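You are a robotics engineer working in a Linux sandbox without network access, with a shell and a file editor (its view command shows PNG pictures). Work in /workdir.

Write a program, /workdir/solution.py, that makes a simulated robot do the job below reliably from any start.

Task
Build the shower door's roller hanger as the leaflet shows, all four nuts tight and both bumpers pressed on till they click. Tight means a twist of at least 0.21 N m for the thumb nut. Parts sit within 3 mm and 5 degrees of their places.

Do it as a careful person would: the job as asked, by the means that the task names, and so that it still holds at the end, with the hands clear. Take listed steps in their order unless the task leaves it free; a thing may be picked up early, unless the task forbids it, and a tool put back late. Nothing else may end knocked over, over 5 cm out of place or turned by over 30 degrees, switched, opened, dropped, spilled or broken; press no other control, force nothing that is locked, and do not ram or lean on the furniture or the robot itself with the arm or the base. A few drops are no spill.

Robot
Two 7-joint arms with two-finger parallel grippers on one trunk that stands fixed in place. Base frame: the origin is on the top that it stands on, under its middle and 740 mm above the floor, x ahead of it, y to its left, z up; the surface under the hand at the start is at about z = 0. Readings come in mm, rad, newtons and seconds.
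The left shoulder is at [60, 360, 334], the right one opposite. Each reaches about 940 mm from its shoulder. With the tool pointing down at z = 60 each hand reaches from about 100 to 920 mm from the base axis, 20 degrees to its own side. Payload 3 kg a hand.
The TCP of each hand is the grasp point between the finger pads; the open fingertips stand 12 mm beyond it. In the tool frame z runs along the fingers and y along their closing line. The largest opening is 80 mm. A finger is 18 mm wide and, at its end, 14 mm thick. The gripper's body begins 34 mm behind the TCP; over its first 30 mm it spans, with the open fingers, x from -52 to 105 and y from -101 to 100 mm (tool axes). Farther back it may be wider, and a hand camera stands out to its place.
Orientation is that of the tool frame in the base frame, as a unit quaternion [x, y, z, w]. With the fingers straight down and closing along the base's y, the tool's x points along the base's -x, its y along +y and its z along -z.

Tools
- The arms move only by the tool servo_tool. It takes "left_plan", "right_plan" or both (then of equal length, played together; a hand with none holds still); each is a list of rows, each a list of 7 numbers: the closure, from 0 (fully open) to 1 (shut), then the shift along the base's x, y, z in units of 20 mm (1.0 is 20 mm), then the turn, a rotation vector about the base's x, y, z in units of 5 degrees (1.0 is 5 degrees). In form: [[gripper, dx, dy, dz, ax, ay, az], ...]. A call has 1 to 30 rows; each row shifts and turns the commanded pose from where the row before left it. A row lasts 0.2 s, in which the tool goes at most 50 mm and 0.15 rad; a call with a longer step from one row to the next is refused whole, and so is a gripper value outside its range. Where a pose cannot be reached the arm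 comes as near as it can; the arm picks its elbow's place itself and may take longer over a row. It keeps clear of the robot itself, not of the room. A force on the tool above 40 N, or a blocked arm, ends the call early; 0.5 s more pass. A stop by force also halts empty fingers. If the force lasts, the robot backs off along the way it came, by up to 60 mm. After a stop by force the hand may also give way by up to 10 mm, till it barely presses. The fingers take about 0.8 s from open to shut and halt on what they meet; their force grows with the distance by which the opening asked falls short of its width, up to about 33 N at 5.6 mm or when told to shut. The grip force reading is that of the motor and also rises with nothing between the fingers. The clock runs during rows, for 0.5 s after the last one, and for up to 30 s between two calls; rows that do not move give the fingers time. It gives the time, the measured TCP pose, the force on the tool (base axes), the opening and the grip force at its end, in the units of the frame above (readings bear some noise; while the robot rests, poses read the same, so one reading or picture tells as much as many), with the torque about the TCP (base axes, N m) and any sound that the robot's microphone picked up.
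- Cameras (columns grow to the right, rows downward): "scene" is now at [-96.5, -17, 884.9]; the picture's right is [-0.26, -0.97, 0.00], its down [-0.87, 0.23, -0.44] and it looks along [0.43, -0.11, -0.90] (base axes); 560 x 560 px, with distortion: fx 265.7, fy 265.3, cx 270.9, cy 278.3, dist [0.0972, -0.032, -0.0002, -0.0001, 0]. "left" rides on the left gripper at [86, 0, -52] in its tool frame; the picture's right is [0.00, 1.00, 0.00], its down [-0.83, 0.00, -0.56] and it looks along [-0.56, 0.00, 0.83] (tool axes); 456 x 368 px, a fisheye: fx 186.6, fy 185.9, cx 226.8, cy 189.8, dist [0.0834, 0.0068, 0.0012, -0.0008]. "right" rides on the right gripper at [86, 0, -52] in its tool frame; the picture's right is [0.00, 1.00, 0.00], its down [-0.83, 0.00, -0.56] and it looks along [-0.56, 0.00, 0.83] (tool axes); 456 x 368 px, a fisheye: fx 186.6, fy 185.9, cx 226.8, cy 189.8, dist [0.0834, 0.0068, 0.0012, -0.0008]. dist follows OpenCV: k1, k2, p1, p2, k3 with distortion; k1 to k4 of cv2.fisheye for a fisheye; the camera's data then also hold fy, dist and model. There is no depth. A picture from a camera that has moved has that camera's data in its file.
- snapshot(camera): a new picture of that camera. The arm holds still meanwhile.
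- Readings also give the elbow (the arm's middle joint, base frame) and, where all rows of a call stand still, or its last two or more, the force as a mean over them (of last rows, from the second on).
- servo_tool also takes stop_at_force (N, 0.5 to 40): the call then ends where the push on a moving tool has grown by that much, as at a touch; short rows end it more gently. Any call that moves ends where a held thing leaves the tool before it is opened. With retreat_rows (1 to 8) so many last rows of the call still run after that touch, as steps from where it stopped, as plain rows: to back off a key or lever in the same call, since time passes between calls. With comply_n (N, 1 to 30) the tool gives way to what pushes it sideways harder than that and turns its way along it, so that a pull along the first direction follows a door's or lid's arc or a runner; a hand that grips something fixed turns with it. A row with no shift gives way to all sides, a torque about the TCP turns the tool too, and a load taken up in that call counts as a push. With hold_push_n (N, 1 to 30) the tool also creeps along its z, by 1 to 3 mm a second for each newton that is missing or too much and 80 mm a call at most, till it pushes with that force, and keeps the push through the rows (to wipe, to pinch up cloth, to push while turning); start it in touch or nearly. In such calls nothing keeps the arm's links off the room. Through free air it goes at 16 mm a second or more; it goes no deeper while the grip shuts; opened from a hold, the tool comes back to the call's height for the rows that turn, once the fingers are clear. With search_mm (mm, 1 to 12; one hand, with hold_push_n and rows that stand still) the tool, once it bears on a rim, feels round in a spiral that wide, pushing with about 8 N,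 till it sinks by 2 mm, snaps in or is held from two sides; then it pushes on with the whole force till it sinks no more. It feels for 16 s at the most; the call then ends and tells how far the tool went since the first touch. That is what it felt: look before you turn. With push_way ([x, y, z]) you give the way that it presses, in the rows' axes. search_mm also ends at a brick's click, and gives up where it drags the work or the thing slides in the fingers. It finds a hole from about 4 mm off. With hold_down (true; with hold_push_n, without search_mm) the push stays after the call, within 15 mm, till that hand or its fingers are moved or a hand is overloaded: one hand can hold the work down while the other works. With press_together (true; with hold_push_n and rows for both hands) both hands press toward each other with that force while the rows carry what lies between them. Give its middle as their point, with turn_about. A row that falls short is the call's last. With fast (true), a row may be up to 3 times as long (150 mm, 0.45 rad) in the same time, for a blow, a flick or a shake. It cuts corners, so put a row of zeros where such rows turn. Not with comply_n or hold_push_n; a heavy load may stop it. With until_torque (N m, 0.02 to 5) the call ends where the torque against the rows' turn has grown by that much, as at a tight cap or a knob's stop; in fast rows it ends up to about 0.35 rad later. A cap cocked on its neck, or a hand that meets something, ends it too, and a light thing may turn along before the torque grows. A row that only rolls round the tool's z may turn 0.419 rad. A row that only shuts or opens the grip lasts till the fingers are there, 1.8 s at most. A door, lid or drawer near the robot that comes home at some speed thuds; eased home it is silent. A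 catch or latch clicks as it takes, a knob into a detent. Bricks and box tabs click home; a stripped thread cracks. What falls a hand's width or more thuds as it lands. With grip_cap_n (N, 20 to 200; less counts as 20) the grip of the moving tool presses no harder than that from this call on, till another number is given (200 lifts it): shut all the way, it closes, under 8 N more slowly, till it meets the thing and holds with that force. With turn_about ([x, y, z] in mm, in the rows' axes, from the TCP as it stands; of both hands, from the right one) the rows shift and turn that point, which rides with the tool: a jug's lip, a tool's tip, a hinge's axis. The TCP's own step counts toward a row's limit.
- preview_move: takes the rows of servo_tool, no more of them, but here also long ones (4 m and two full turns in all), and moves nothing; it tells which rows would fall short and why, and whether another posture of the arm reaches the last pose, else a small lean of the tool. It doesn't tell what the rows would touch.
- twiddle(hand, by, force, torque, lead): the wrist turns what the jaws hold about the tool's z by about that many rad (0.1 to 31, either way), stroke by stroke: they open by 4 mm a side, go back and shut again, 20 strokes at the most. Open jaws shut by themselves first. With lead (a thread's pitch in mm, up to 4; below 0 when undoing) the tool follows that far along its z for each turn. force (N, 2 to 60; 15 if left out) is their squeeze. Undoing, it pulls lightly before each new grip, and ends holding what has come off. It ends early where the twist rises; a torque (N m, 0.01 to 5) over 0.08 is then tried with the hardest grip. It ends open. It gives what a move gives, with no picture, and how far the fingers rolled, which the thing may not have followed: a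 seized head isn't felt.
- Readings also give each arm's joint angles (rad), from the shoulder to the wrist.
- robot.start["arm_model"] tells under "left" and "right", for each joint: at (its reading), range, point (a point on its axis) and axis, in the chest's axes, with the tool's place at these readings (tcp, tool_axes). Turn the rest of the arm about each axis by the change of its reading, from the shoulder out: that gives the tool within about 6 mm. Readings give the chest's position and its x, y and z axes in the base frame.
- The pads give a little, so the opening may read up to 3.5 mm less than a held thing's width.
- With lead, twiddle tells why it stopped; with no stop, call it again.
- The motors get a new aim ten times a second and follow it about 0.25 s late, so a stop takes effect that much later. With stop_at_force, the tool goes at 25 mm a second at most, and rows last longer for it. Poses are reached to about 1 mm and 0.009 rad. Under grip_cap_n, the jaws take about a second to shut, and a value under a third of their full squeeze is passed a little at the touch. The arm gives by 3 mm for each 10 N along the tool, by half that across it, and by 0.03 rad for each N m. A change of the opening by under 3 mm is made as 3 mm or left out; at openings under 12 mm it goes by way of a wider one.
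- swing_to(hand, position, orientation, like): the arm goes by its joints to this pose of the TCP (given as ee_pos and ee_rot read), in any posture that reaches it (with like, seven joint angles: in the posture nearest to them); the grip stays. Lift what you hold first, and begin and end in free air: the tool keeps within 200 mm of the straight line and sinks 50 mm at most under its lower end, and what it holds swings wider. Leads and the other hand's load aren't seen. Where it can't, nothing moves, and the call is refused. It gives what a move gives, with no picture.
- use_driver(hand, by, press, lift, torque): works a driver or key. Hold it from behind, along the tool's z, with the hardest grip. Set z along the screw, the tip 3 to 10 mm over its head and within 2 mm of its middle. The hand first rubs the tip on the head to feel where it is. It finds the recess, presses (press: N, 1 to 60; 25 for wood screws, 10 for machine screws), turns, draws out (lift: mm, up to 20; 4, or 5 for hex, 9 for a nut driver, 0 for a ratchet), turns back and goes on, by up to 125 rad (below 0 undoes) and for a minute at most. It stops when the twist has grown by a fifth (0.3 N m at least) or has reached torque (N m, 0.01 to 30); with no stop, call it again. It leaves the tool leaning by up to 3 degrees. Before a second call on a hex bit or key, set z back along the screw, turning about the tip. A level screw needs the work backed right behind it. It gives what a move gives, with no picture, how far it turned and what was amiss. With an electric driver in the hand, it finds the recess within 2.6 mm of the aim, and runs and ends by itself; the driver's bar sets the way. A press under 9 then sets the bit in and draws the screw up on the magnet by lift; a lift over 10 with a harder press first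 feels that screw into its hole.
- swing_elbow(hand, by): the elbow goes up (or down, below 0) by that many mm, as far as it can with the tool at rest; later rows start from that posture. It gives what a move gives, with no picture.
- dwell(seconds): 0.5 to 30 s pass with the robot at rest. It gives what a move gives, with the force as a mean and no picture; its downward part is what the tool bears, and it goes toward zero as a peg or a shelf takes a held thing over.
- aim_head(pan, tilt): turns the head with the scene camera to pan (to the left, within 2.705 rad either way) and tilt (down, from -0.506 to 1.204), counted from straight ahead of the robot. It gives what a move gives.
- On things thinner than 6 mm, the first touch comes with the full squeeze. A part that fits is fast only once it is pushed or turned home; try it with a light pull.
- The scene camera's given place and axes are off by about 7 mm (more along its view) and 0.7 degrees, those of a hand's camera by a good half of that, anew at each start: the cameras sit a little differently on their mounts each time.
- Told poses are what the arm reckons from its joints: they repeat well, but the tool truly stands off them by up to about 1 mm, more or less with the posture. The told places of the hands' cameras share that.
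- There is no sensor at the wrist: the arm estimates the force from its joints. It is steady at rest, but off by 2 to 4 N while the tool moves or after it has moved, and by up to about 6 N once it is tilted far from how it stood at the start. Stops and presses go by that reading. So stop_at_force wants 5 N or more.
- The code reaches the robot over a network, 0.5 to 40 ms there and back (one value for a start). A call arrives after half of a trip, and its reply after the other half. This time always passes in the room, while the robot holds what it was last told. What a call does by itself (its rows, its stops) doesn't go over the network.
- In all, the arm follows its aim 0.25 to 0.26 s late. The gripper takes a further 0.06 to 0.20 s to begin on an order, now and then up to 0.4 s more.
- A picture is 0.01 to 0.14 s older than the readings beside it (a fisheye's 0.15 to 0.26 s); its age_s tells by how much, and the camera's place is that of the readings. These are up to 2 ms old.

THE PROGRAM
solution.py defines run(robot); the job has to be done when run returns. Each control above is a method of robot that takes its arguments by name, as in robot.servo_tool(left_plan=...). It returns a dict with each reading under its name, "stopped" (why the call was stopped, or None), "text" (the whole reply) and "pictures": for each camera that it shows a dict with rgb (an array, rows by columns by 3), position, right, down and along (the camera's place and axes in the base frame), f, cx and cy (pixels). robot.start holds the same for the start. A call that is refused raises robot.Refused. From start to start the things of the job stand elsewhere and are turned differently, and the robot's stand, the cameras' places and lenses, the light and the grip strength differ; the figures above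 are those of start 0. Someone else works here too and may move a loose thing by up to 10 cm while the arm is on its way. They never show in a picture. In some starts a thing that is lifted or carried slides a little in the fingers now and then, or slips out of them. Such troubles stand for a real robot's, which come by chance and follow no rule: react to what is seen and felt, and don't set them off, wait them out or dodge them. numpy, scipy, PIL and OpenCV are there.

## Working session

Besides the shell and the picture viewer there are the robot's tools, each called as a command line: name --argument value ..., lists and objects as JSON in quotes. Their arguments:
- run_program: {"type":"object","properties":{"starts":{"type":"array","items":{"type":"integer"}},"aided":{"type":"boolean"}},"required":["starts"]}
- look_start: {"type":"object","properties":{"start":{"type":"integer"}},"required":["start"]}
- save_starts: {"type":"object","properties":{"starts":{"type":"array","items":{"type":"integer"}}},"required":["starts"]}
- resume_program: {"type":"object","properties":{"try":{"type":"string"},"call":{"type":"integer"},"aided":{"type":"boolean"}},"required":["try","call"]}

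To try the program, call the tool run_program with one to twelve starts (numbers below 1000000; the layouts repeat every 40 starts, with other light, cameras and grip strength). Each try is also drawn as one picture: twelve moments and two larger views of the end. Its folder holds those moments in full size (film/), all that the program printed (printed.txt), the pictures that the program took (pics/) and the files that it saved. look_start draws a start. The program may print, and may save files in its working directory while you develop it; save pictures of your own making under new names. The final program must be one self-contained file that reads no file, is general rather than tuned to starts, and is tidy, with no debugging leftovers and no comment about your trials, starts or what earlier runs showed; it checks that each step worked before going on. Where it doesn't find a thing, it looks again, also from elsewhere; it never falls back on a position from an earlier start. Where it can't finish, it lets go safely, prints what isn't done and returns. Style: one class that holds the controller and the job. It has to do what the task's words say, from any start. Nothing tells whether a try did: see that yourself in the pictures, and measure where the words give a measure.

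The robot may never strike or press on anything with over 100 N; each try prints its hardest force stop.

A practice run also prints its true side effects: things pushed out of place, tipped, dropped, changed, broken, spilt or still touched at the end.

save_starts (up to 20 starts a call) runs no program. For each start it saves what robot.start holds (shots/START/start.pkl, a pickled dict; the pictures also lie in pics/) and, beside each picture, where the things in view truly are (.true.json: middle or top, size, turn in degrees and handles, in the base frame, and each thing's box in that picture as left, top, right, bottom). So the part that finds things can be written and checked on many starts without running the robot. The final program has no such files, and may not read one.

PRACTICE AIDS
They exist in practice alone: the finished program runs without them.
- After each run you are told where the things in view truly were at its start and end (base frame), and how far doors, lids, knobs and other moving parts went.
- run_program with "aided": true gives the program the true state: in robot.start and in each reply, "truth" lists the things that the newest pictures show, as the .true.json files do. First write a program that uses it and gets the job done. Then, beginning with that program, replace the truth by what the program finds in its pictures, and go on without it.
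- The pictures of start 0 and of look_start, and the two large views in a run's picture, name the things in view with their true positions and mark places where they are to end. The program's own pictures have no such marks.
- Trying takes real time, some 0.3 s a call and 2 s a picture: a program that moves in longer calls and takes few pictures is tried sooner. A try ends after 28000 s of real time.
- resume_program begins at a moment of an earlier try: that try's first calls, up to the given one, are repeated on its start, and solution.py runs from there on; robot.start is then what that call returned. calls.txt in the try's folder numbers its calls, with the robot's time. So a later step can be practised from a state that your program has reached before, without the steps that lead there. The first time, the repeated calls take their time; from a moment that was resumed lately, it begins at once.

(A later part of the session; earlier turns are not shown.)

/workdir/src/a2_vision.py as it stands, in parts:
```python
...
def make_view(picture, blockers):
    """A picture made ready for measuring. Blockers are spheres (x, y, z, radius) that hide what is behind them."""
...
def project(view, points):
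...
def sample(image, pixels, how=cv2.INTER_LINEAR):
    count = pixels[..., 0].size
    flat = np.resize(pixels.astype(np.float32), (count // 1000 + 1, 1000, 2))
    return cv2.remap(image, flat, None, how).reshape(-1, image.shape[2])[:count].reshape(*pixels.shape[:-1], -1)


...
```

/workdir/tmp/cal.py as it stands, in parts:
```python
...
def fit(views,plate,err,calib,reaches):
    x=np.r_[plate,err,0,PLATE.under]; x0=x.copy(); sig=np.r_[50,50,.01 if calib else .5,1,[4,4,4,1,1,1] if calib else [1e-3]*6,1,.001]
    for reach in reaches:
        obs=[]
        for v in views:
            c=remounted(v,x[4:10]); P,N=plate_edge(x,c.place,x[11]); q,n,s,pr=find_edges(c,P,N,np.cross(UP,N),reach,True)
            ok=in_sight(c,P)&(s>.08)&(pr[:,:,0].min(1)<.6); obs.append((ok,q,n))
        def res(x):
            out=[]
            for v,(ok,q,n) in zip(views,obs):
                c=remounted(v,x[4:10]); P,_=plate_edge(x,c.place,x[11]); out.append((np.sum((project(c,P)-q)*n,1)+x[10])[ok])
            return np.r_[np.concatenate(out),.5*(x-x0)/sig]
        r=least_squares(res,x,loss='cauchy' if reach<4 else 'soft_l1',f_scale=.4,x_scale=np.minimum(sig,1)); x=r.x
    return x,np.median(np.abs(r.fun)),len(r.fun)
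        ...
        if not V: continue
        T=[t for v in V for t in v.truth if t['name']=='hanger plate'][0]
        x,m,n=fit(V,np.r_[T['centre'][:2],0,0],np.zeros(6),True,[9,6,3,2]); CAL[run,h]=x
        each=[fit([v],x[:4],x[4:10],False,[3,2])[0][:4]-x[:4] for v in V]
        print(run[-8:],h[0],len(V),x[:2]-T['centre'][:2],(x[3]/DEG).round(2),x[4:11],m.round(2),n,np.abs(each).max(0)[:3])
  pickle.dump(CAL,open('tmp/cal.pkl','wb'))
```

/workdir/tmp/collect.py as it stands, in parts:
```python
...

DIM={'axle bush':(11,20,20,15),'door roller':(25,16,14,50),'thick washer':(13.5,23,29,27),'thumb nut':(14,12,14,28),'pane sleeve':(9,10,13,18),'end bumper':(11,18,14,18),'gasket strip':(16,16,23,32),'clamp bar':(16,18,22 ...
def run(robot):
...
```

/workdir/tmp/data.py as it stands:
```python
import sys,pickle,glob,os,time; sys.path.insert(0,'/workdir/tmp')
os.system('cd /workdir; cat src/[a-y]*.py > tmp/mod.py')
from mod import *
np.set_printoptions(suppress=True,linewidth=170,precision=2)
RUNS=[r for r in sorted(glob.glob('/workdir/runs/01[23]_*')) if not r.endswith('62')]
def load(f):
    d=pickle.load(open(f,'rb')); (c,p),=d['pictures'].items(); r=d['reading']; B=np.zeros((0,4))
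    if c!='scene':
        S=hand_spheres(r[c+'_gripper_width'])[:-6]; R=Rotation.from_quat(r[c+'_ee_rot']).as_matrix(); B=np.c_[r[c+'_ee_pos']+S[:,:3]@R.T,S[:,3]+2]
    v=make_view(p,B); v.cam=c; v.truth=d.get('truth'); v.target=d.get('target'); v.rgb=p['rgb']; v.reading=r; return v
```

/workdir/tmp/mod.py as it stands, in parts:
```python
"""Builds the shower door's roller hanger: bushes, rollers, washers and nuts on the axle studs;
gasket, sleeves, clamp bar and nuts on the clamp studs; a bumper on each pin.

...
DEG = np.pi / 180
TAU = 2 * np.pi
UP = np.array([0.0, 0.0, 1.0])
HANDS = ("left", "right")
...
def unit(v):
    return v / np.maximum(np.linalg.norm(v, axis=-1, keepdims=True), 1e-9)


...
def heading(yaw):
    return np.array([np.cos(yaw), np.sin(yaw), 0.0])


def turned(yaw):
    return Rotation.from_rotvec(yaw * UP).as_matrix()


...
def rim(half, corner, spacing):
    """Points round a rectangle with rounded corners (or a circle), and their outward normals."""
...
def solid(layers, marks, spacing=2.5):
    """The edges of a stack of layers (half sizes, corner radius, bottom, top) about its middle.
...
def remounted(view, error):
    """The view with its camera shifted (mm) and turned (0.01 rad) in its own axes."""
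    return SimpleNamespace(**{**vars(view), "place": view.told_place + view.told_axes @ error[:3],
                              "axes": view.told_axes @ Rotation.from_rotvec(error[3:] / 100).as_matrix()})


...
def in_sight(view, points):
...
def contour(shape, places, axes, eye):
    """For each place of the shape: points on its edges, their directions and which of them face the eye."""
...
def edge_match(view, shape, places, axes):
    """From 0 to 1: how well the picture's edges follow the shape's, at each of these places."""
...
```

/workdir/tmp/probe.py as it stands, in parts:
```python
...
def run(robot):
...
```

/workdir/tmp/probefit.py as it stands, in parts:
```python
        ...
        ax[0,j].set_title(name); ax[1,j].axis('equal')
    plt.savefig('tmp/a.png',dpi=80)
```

```bash
cd /workdir; cat >> tmp/data.py <<'EOF'
import json
def truth_of(run):
    n=int(run.split('start')[-1])%40; T={}
    for c in('scene','left','right'):
        for t in json.load(open(f'/workdir/shots/{n}/pics/000_{c}.true.json'))['things']: T[(t['name'],*t['centre'])]=t
    for f in glob.glob(run+'/*_[sc]?.pkl')+[run+'/scene.pkl']:
        for t in pickle.load(open(f,'rb'))['truth']:
            if not any(k[0]==t['name'] and np.hypot(k[1]-t['centre'][0],k[2]-t['centre'][1])<8 for k in T): T[(t['name'],*t['centre'])]=t
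    return list(T.values())
EOF
sed -i "s/T=\[t for v in V for t in v.truth if t\['name'\]=='hanger plate'\]\[0\]/T=([t for t in truth_of(run) if t['name']=='hanger plate']+[0])[0]\n        if not T: print('no plate',run); continue/" tmp/cal.py; time python3 tmp/cal.py
```

```text
_start18 l 3 [0.08 0.57] -0.01 [-3.01  3.58  0.57 -0.52  0.44  0.57  0.01] 0.13 379 [0.05 0.16 0.28]
_start18 r 3 [0.74 0.25] -0.15 [ 0.36  0.27 -8.03 -0.8  -0.59  1.   -0.09] 0.1 383 [0.12 0.05 0.33]
no plate /workdir/runs/012_start3
no plate /workdir/runs/012_start3
no plate /workdir/runs/012_start5
no plate /workdir/runs/012_start5
2_start9 l 3 [ 0.21 -0.96] -0.02 [-4.48  0.5   8.68  0.01  1.05 -0.25 -0.21] 0.12 380 [0.04 0.02 0.11]
2_start9 r 3 [0.1 0.7] 0.52 [-2.28  2.88 -5.91  0.41  0.35 -1.07 -0.29] 0.11 374 [0.12 0.07 0.32]
_start40 l 3 [0.48 1.53] -0.1 [ 1.34 -1.5  10.63 -0.46  0.43  0.04 -0.1 ] 0.13 368 [0.12 0.03 0.34]
_start40 r 3 [ 0.08 -0.15] -0.05 [ 3.71  2.54  0.58  0.38  0.68 -0.22 -0.37] 0.14 376 [0.05 0.18 0.17]
_start44 l 3 [-0.3   0.08] -0.47 [-2.95 -2.07 -1.08 -0.24  0.38  0.66 -0.01] 0.12 375 [0.07 0.12 0.23]
_start44 r 3 [-0.38  0.23] -0.06 [ 3.21 -1.03 -4.54 -0.45  0.12 -0.42 -0.05] 0.08 380 [0.03 0.2  0.09]
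no plate /workdir/runs/013_start45
no plate /workdir/runs/013_start45
no plate /workdir/runs/013_start51
no plate /workdir/runs/013_start51
_start52 l 3 [0.48 0.18] -0.24 [-0.68  2.4  12.44  0.89  0.05  0.86  0.01] 0.12 378 [0.04 0.29 0.16]
_start52 r 3 [0.44 0.04] -0.56 [-0.68 -2.48  4.43 -0.21 -0.39  0.92 -0.2 ] 0.1 375 [0.02 0.03 0.04]
_start56 l 3 [ 0.31 -0.38] -0.08 [-0.45 -0.14 -2.93 -0.61  0.52 -0.01 -0.05] 0.12 373 [0.04 0.11 0.19]
_start56 r 3 [-0.09 -0.26] -0.22 [ 1.84 -0.48  1.95 -0.44 -0.56 -0.03 -0.29] 0.1 377 [0.02 0.26 0.14]
_start58 l 3 [0.86 0.52] 0.24 [-0.73 -1.19  7.47 -0.65 -0.43 -0.24 -0.06] 0.11 372 [0.02 0.23 0.06]
_start58 r 3 [0.54 0.06] 0.26 [-1.32  2.67 -1.19  0.01  0.86 -0.83 -0.24] 0.08 372 [0.04 0.03 0.12]
_start59 l 3 [-0.79 -0.6 ] -0.28 [-0.39  2.68 -4.69 -0.15 -0.1   0.7   0.01] 0.12 381 [0.05 0.08 0.12]
_start59 r 3 [0.2  0.41] -0.05 [ 0.25 -0.49 -6.87 -0.17  0.33 -0.55 -0.16] 0.1 380 [0.01 0.1  0.09]
no plate /workdir/runs/013_start66
no plate /workdir/runs/013_start66
_start68 l 3 [-0.21  0.34] -0.23 [ 1.78 -3.58 -4.04 -0.25  0.03 -0.1  -0.13] 0.11 377 [0.06 0.04 0.14]
_start68 r 3 [ 0.04 -0.03] -0.15 [-1.88  0.04 -1.09  0.25  0.1   0.14 -0.16] 0.09 379 [0.03 0.1  0.15]
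_start78 l 3 [-0.28  0.53] -0.62 [  0.28   3.17 -11.54  -0.44  -0.35   1.61  -0.09] 0.13 370 [0.08 0.1  0.22]
_start78 r 3 [-0.36 -0.1 ] 0.17 [-0.5   0.2   2.45 -0.17  0.99 -0.32 -0.06] 0.1 399 [0.09 0.07 0.18]
real	0m4.840s
user	0m4.635s
sys	0m0.238s
```

```bash
cd /workdir; cat >> src/a2_vision.py <<'EOF'


def top_view(view, centre, reach, step, height):
    """A square grid of points on a level plane, and their colours."""
    x, y = np.mgrid[-reach:reach + 1:step, -reach:reach + 1:step]
    points = np.stack([x + centre[0], y + centre[1], np.full(x.shape, float(height))], -1)
    return points, sample(view.colour, project(view, points))


def best_pattern(points, feature, boxes, yaws):
    """Where weighted boxes (x, y, half sizes, weight) gather the most of a top view's feature: score and (x, y, yaw)."""
    step = points[1, 0, 0] - points[0, 0, 0]
    reach = int(max(np.hypot(abs(box[0]) + box[2], abs(box[1]) + box[3]) for box in boxes) / step) + 1
    grid = np.moveaxis(np.mgrid[-reach:reach + 1, -reach:reach + 1], 0, -1) * step
    best = (-np.inf, None)
    for yaw in yaws:
        local = grid @ turned(yaw)[:2, :2]
        covers = [np.clip((box[2:4] - np.abs(local - box[:2])) / step + 0.5, 0, 1).prod(-1) for box in boxes]
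        kernel = sum(box[4] * cover / cover.sum() for box, cover in zip(boxes, covers))
        scores = cv2.filter2D(feature.astype(np.float32), -1, kernel, borderType=cv2.BORDER_CONSTANT)
        if scores.max() > best[0]:
            best = (scores.max(), np.r_[points.reshape(-1, 3)[scores.argmax(), :2], yaw])
    return best
EOF
cat > tmp/t3.py <<'EOF'
from data import *
def plate_in(v):
    P,C=top_view(v,(300,0),600,4,8); near=(np.abs(P[...,0]-280)<180)&(np.abs(P[...,1])<280)
    C=C-np.median(C[near],0)
    dark=np.clip(-C[...,0]/.35-1.3,-1,1)*(sample(v.colour,project(v,P))[...,0]>0)
    s,p=best_pattern(P,dark,[(0,0,56,120,.5),(70,0,12,120,-.125),(-70,0,12,120,-.125),(0,134,56,12,-.125),(0,-134,56,12,-.125)],np.arange(-90,90,3)*DEG)
    cool=np.clip(-C[...,1]/.06-1,-1,1); cool[(P[...,:2]-p[:2])@heading(p[2])[:2]<60]=0
    s2,l=best_pattern(P,cool,[(12,0,12,210,.3),(40,0,40,210,.2),(-12,0,12,210,-.3),(25,230,25,15,-.1),(25,-230,25,15,-.1)],p[2]+np.arange(-15,16,1.5)*DEG)
    return s,p,s2,l
if __name__=='__main__':
  for i in range(40):
    s=pickle.load(open(f'shots/{i}/start.pkl','rb')); v=make_view(s['pictures']['scene'],np.zeros((0,4))); t=time.time(); sc,p,s2,l=plate_in(v)
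    T=[(t['centre'],t['yaw']+90) for c in('scene','left','right') for t in json.load(open(f'shots/{i}/pics/000_{c}.true.json'))['things'] if t['name']=='leaflet']
    print(i,round(sc,2),p[:2],round(p[2]/DEG),'|',round(s2,2),(l[:2]+97*heading(l[2])[:2]).round(),round(l[2]/DEG),T[:1],((l[:2]-p[:2])@turned(p[2])[:2,:2]).round())
  print(time.time()-t)
EOF
python3 tmp/t3.py
```

```text
0 0.94 [324. -52.] 0 | 0.83 [653.   9.] -2 [] [232.  64.]
1 0.93 [328. 104.] 0 | 0.84 [661. 161.] -2 [] [236.  60.]
2 0.94 [328.  48.] 0 | 0.82 [617. 129.] 3 [([621.0, 127.0, 133.0], 2.0)] [192.  76.]
3 0.95 [268. 116.] 0 | 0.83 [597.  60.] -4 [] [232. -48.]
4 0.94 [284.  48.] 0 | 0.84 [585. 101.] -2 [([582.0, 95.0, 133.0], -2.0)] [204.  56.]
5 0.95 [312.   4.] 0 | 0.83 [653.  12.] 0 [] [244.   8.]
6 0.94 [340.  48.] 0 | 0.82 [641. -29.] 2 [] [204. -80.]
7 0.93 [340.  48.] 0 | 0.84 [669.  52.] 0 [] [232.   4.]
8 0.93 [328. 144.] 0 | 0.83 [649.  33.] -2 [] [ 224. -108.]
9 0.93 [324.  64.] 0 | 0.79 [661.  79.] -3 [([664.0, 62.0, 133.0], -2.0)] [240.  20.]
10 0.93 [312.  52.] 0 | 0.83 [633. 119.] 2 [] [224.  64.]
11 0.94 [328. -52.] 0 | 0.83 [649. -20.] 0 [] [224.  32.]
12 0.93 [276.  36.] 0 | 0.86 [589.  23.] 2 [] [216. -16.]
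13 0.94 [324.  48.] 0 | 0.82 [621. 179.] 2 [] [200. 128.]
14 0.93 [340.  56.] 0 | 0.81 [665.  44.] 4 [] [228. -20.]
15 0.93 [328. -44.] 0 | 0.8 [657. -48.] 0 [] [232.  -4.]
16 0.95 [332. -44.] 0 | 0.81 [ 653. -177.] -3 [] [ 224. -128.]
17 0.94 [324. -52.] 0 | 0.84 [641. -33.] 2 [] [220.  16.]
18 0.95 [340. -48.] 0 | 0.78 [673. -35.] -2 [] [236.  16.]
19 0.94 [344. -56.] 0 | 0.83 [685. -57.] 2 [] [244.  -4.]
20 0.94 [ 324. -132.] 0 | 0.82 [612. -45.] 9 [([616.0, -61.0, 133.0], 8.0)] [192.  72.]
21 0.92 [340. 152.] 0 | 0.81 [677. 129.] -2 [] [240. -20.]
22 0.87 [196.  16.] -45 | 0.83 [ 452. -153.] -42 [] [204.  57.]
23 0.93 [332.  68.] 0 | 0.84 [636.  73.] 7 [] [208.  -8.]
24 0.93 [328. -52.] 0 | 0.78 [649. -41.] 2 [] [224.   8.]
25 0.95 [324. -16.] 0 | 0.8 [644. -78.] -6 [] [224. -52.]
26 0.93 [ 304. -260.] 0 | 0.82 [ 624. -286.] -6 [] [224. -16.]
27 0.93 [332. -44.] 0 | 0.8 [669.  64.] 0 [] [240. 108.]
28 0.93 [276.  -4.] 0 | 0.84 [621.  -4.] 0 [] [248.   0.]
29 0.93 [340. -48.] 0 | 0.79 [673. -40.] 0 [] [236.   8.]
30 0.94 [324.  60.] 0 | 0.84 [665.  81.] -2 [([672.0, 65.0, 133.0], -2.0)] [244.  24.]
31 0.95 [348. -48.] 0 | 0.84 [693. -25.] 2 [] [248.  20.]
32 0.94 [320. -52.] 0 | 0.87 [633.  -1.] -3 [] [216.  56.]
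33 0.92 [352.  36.] 0 | 0.75 [652.  90.] -6 [([628.0, 102.0, 133.0], -6.0)] [204.  64.]
34 0.94 [332.  44.] 0 | 0.78 [681.  44.] 0 [] [252.   0.]
35 0.94 [332. -56.] 0 | 0.82 [669. -39.] -2 [] [240.  20.]
36 0.93 [328. -48.] 0 | 0.78 [665. -28.] 0 [] [240.  20.]
37 0.94 [332. 104.] 0 | 0.79 [661. 124.] 0 [] [232.  20.]
38 0.93 [ 356. -240.] 0 | 0.8 [ 693. -215.] -2 [] [240.  28.]
39 0.94 [328. 160.] 0 | 0.85 [653. 285.] -2 [] [228. 128.]
0.4138612747192383
```

```bash
cd /workdir; python3 - <<'EOF'
s=open('tmp/cal.py').read()
s=s.replace("[4,4,4,1,1,1]","[3,3,8,.7,.7,.7]").replace("if not T: print('no plate',run); continue","if not T:\n            from t3 import plate_in\n            p=plate_in(load(run+'/scene.pkl'))[1]; T=dict(centre=p)\n            x=np.r_[p[:2],0,0]\n            x=fit(V,x,np.zeros(6),False,[20,14])[0]; T=dict(centre=x)")
s=s.replace("print(run[-8:]","print(run[-2:]").replace("if __name__","if 1 and __name__")
open('tmp/cal.py','w').write(s)
EOF
python3 tmp/cal.py | awk 'NR>2 && NR<7 || NR>12 && NR<17'
cat > tmp/kinds.py <<'EOF'
from data import *
from cal import *
CAL=pickle.load(open('tmp/cal.pkl','rb'))
def cyl(r,lo,hi): return ((r,r),r,lo,hi)
K={'axle bush':([cyl(11,0,3),cyl(7.5,3,20)],[(0,4.5,1),(0,4.5,-1)]),
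 'door roller':([cyl(25,0,16)],[(0,8,1),(0,8,-1),(0,13,1),(0,13,-1)]),
 'thick washer':([cyl(13.5,0,5)],[(0,4.5,1),(0,4.5,-1)]),
 'thumb nut':([cyl(14,0,12)],[(0,4,1),(0,4,-1)]),
 'pane sleeve':([cyl(9,0,10)],[(0,4.5,1),(0,4.5,-1)]),
 'end bumper':([cyl(9,0,22)],[(0,4,-1)]),
 'gasket strip':([((70,16),0,0,4)],[(s*45,5,e) for s in(1,-1) for e in(1,-1)]),
 'clamp bar':([((70,16),0,0,6)],[(s*45,5,e) for s in(1,-1) for e in(1,-1)])}
SH={k:solid(*v) for k,v in K.items()}
def axes_of(t):
    R=turned(t['yaw']*DEG)
    return R@Rotation.from_rotvec([0,np.pi/2,0]).as_matrix() if t['name']=='end bumper' else R
def views(pat,runs=RUNS):
    for run in runs:
        for f in sorted(glob.glob(f'{run}/{pat}.pkl')):
            v=load(f); v.f=f; v.run=run
            if v.cam!='scene': v=remounted(v,CAL[run,v.cam][4:10])
            yield v
def draw(v,P,c,scale=5,half=36):
    u=project(v,c).round().astype(int); im=cv2.copyMakeBorder(v.rgb,200,200,200,200,0)[u[1]+200-half:u[1]+200+half,u[0]+200-half:u[0]+200+half]
    im=cv2.resize(im,None,fx=scale,fy=scale,interpolation=cv2.INTER_CUBIC)[...,::-1].copy()
    for q in (project(v,P)-u+half+.5)*scale: cv2.circle(im,tuple(int(a) for a in q),1,(0,255,0),-1)
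    return im
def sheet(ims,cols,out):
    while len(ims)%cols: ims.append(np.zeros_like(ims[0]))
    cv2.imwrite(out,np.vstack([np.hstack(ims[i:i+cols]) for i in range(0,len(ims),cols)]))
if __name__=='__main__':
    ims={k:[] for k in K}
    for v in views('part*',RUNS[4:12]):
        t=v.target; k=t['name']
        if k in('gasket strip','clamp bar') or len(ims[k])>=14: continue
        g=np.moveaxis(np.mgrid[-3:3.1:.25,-3:3.1:.25,0:1],0,-1).reshape(-1,3)+t['centre']
        s=edge_match(v,SH[k],g,axes_of(t)); c=g[s.argmax()]; P,_,f=contour(SH[k],c[None],axes_of(t),v.place)
        im=draw(v,P[f],c,4 if k!='door roller' else 2,28 if k!='door roller' else 56); cv2.putText(im,'%.2f %.1f %.1f'%(s.max(),*(c-t['centre'])[:2]),(3,14),0,.5,(0,0,255),1); ims[k].append(im)
    sheet([i for k in ims for i in ims[k][::2]],7,'tmp/a.png')
EOF
python3 tmp/kinds.py
```

```text
t3 l 3 [-0.32 -3.31] -0.36 [-0.15  1.89  6.09 -0.13 -0.34  0.53 -0.18] 0.13 382 [0.05 0.08 0.1 ]
t3 r 3 [-1.8  -2.14] -0.19 [ 3.05  2.09  6.81 -0.66  0.26 -0.47 -0.16] 0.11 367 [0.02 0.1  0.09]
t5 l 3 [-0.6  -0.28] -0.14 [-2.09 -1.23 -4.07 -0.16 -0.29 -0.48 -0.05] 0.1 390 [0.05 0.02 0.11]
t5 r 3 [1.25 3.36] -0.24 [ 2.46  3.67  2.93 -0.6  -0.46  0.37 -0.25] 0.1 371 [0.02 0.02 0.13]
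45 l 3 [1.68 0.51] 0.04 [ 3.99  1.13  3.94  0.14  0.17  0.16 -0.03] 0.11 371 [0.07 0.16 0.29]
45 r 3 [0.59 0.02] -0.25 [-2.36  1.31  2.15  0.32  0.58  0.17 -0.1 ] 0.1 383 [0.07 0.08 0.32]
51 l 3 [3.54 1.12] -0.2 [ 3.35  5.95  5.49 -0.3  -0.37  0.27 -0.12] 0.11 367 [0.08 0.14 0.27]
51 r 3 [-0.45 -0.1 ] 0.06 [-1.36  0.29 -5.36 -0.58  0.27  0.8  -0.01] 0.12 385 [0.03 0.08 0.19]
```

View /workdir/tmp/a.png

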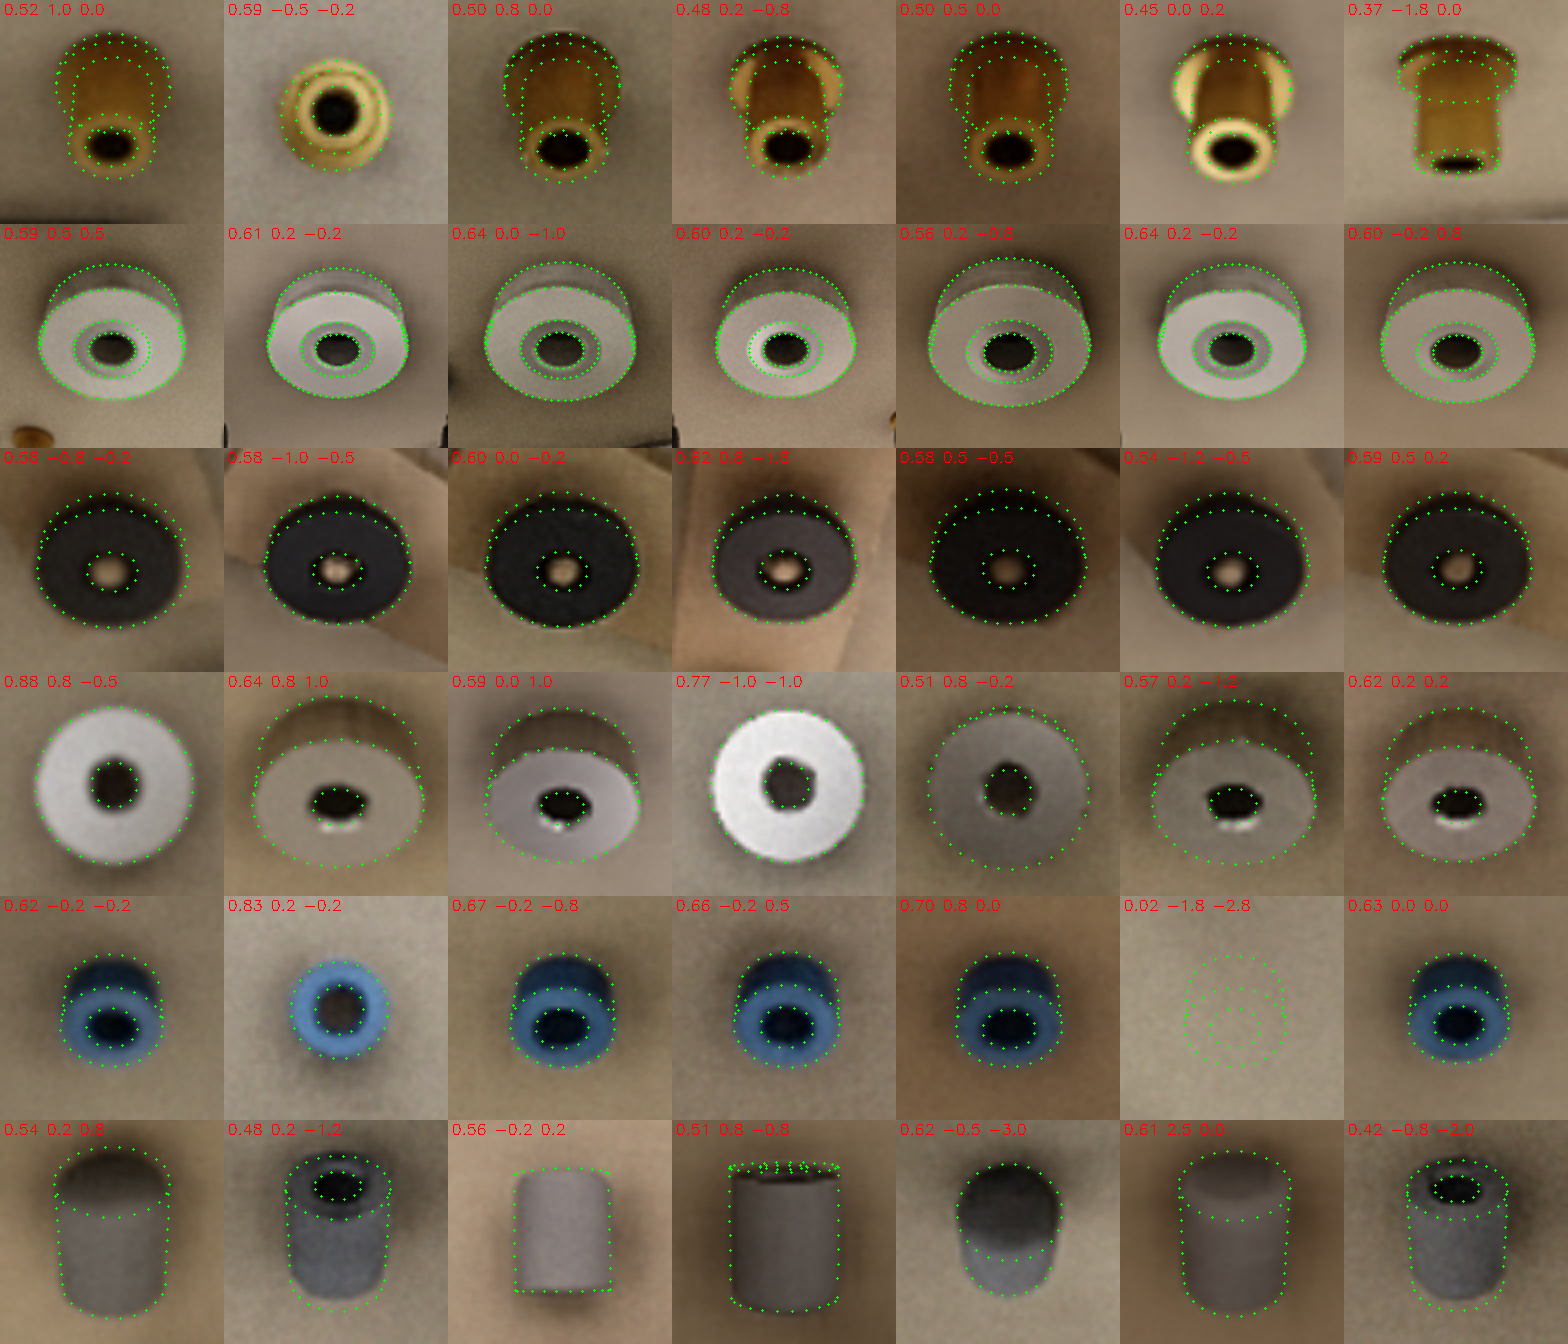

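```bash
cd /workdir; cat > tmp/col.py <<'EOF'
from kinds import *
R={'axle bush':(7.5,20,4.6),'door roller':(25,16,8),'thick washer':(13.5,5,4.5),'thumb nut':(14,12,4.7),'pane sleeve':(9,10,4.6),'end bumper':(9,22,4.3)}
A=np.array([heading(a) for a in np.arange(12)*TAU/12])
rows={k:[] for k in K}; tab={}
for run in RUNS:
    T=truth_of(run)
    for h in HANDS:
        x=CAL[run,h]; P,N=rim((86,150),30,6); P=P@turned(x[3]).T+x[:3]
        tab[h]=np.median(np.vstack([sample(v.colour,project(v,P))[in_sight(v,P)] for v in views(h+'_c*',[run])]),0)
    for v in list(views('*_s?',[run]))+list(views('part*',[run])):
        for t in v.truth:
            k=t['name']
            if k not in K: continue
            c=np.array(t['centre']); ax=axes_of(t); d=v.place-c
            if not in_sight(v,c+A*20).all() or d[2]/np.linalg.norm(d)<.6 or np.linalg.norm(d)>400: continue
            g=np.moveaxis(np.mgrid[-3:3.1:.5,-3:3.1:.5,0:1],0,-1).reshape(-1,3)+c
            s=edge_match(v,SH[k],g,ax); c=g[s.argmax()]
            if k in R:
                r,hh,ho=R[k]; skin=A*(r+ho)/2+UP*hh/2; hole=UP*hh/2
                if k=='end bumper': skin=np.array([a*9+UP*z for a in A for z in(-6,0,6) if (ax@a)@unit(d)>.5]); hole=-UP*11
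            else: r=0; hh=t['size'][2]; skin=np.array([(x,y,hh/2) for x in(-62,-25,0,25,62) for y in(-10,10)]); hole=np.array([45,0,hh/2])
            col=lambda P: sample(v.colour,project(v,P))-tab[v.cam]
            sk=col(c+skin@ax.T); out=np.median(col(c*[1,1,0]+A*(r+22 if r else 100)),0)
            rows[k].append([s.max(),*sk.mean(0),col((c+ax@hole)[None])[0,0]-sk[:,0].mean(),*out,*(sk.mean(0)-out)])
for k in rows:
    a=np.array(rows[k]); print(k,len(a),'edge | L W G | hole | out L W G | diff'); print(np.percentile(a,[1,5,50,95,99],0))
EOF
python3 tmp/col.py
```

```text
axle bush 120 edge | L W G | hole | out L W G | diff
[[ 0.33 -0.87  0.16 -0.   -2.66 -0.3  -0.03 -0.01 -0.62  0.18 -0.  ]
 [ 0.37 -0.69  0.25  0.03 -2.3  -0.24 -0.03 -0.01 -0.6   0.24  0.02]
 [ 0.45 -0.41  0.5   0.13 -1.67 -0.03  0.01  0.   -0.41  0.49  0.12]
 [ 0.54  0.16  0.78  0.18 -1.05  0.11  0.08  0.03  0.19  0.73  0.16]
 [ 0.58  0.31  0.87  0.22 -0.72  0.16  0.09  0.03  0.32  0.81  0.2 ]]
door roller 106 edge | L W G | hole | out L W G | diff
[[ 0.52  0.02 -0.22 -0.09 -2.01 -0.3  -0.03 -0.02  0.23 -0.23 -0.09]
 [ 0.54  0.08 -0.21 -0.08 -1.88 -0.23 -0.02 -0.01  0.25 -0.22 -0.08]
 [ 0.63  0.27 -0.17 -0.07 -1.5  -0.02  0.01  0.    0.3  -0.18 -0.07]
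 [ 0.7   0.4  -0.13 -0.05 -1.16  0.12  0.06  0.03  0.36 -0.15 -0.06]
 [ 0.73  0.45 -0.13 -0.05 -0.98  0.17  0.07  0.03  0.38 -0.13 -0.05]]
thick washer 137 edge | L W G | hole | out L W G | diff
[[ 0.48 -1.63 -0.22 -0.06  0.38 -0.48 -0.01 -0.   -1.26 -0.3  -0.09]
 [ 0.52 -1.57 -0.2  -0.05  0.59 -0.35 -0.    0.   -1.24 -0.28 -0.07]
 [ 0.59 -1.18 -0.13 -0.    0.88 -0.12  0.04  0.02 -1.07 -0.16 -0.02]
 [ 0.68 -0.74  0.    0.05  1.2   0.03  0.12  0.04 -0.65 -0.03  0.03]
 [ 0.7  -0.65  0.05  0.06  1.29  0.08  0.14  0.06 -0.59 -0.01  0.04]]
thumb nut 220 edge | L W G | hole | out L W G | diff
[[ 0.47 -0.39 -0.26 -0.09 -2.39 -0.29 -0.03 -0.02 -0.27 -0.27 -0.09]
 [ 0.49 -0.27 -0.23 -0.08 -2.24 -0.23 -0.03 -0.01 -0.19 -0.24 -0.08]
 [ 0.6  -0.03 -0.15 -0.04 -1.71 -0.02  0.01  0.    0.01 -0.16 -0.05]
 [ 0.7   0.41 -0.1  -0.02 -0.96  0.11  0.06  0.02  0.41 -0.11 -0.03]
 [ 0.8   0.5  -0.08 -0.01 -0.65  0.14  0.09  0.03  0.5  -0.09 -0.02]]
pane sleeve 111 edge | L W G | hole | out L W G | diff
[[ 0.39 -0.58 -1.   -0.52 -2.14 -0.28 -0.05 -0.02 -0.36 -1.07 -0.54]
 [ 0.43 -0.5  -0.99 -0.51 -2.03 -0.21 -0.03 -0.02 -0.34 -1.02 -0.53]
 [ 0.64 -0.28 -0.7  -0.34 -1.42 -0.01  0.    0.   -0.27 -0.71 -0.34]
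 [ 0.79 -0.11 -0.6  -0.27 -0.82  0.13  0.06  0.02 -0.18 -0.58 -0.27]
 [ 0.82 -0.05 -0.58 -0.26 -0.67  0.21  0.07  0.03 -0.15 -0.56 -0.25]]
end bumper 111 edge | L W G | hole | out L W G | diff
[[ 0.32 -0.64 -0.24 -0.09 -2.08 -0.32 -0.03 -0.02 -0.6  -0.28 -0.09]
 [ 0.34 -0.55 -0.23 -0.08 -1.77 -0.25 -0.02 -0.01 -0.51 -0.26 -0.09]
 [ 0.46 -0.27 -0.19 -0.06  0.01 -0.    0.    0.   -0.24 -0.2  -0.06]
 [ 0.54 -0.09 -0.14 -0.03  0.14  0.12  0.06  0.03 -0.14 -0.13 -0.03]
 [ 0.6  -0.01 -0.07 -0.01  0.21  0.15  0.1   0.04 -0.09 -0.05 -0.01]]
gasket strip 68 edge | L W G | hole | out L W G | diff
[[ 0.4  -0.73  0.55  0.37 -1.88 -0.45 -0.11 -0.03 -0.75  0.57  0.37]
 [ 0.49 -0.59  0.61  0.4  -1.79 -0.15 -0.04 -0.02 -0.52  0.65  0.42]
 [ 0.61 -0.3   0.73  0.47 -1.24  0.03 -0.01 -0.   -0.34  0.75  0.47]
 [ 0.7  -0.19  0.9   0.57 -0.52  0.12  0.01  0.01 -0.21  0.91  0.57]
 [ 0.73 -0.17  0.95  0.59  0.37  0.14  0.03  0.01  0.05  0.96  0.59]]
clamp bar 66 edge | L W G | hole | out L W G | diff
[[ 0.35 -0.49 -0.26 -0.09 -2.29 -0.31 -0.02 -0.01 -0.44 -0.28 -0.1 ]
 [ 0.44 -0.25 -0.24 -0.08 -2.02 -0.25 -0.01 -0.01 -0.16 -0.26 -0.09]
 [ 0.55 -0.05 -0.18 -0.06 -1.58 -0.04  0.01  0.01  0.01 -0.2  -0.06]
 [ 0.67  0.22 -0.15 -0.04 -0.87  0.07  0.07  0.03  0.27 -0.16 -0.05]
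 [ 0.69  0.33 -0.14 -0.03 -0.7   0.13  0.09  0.04  0.34 -0.15 -0.04]]
```

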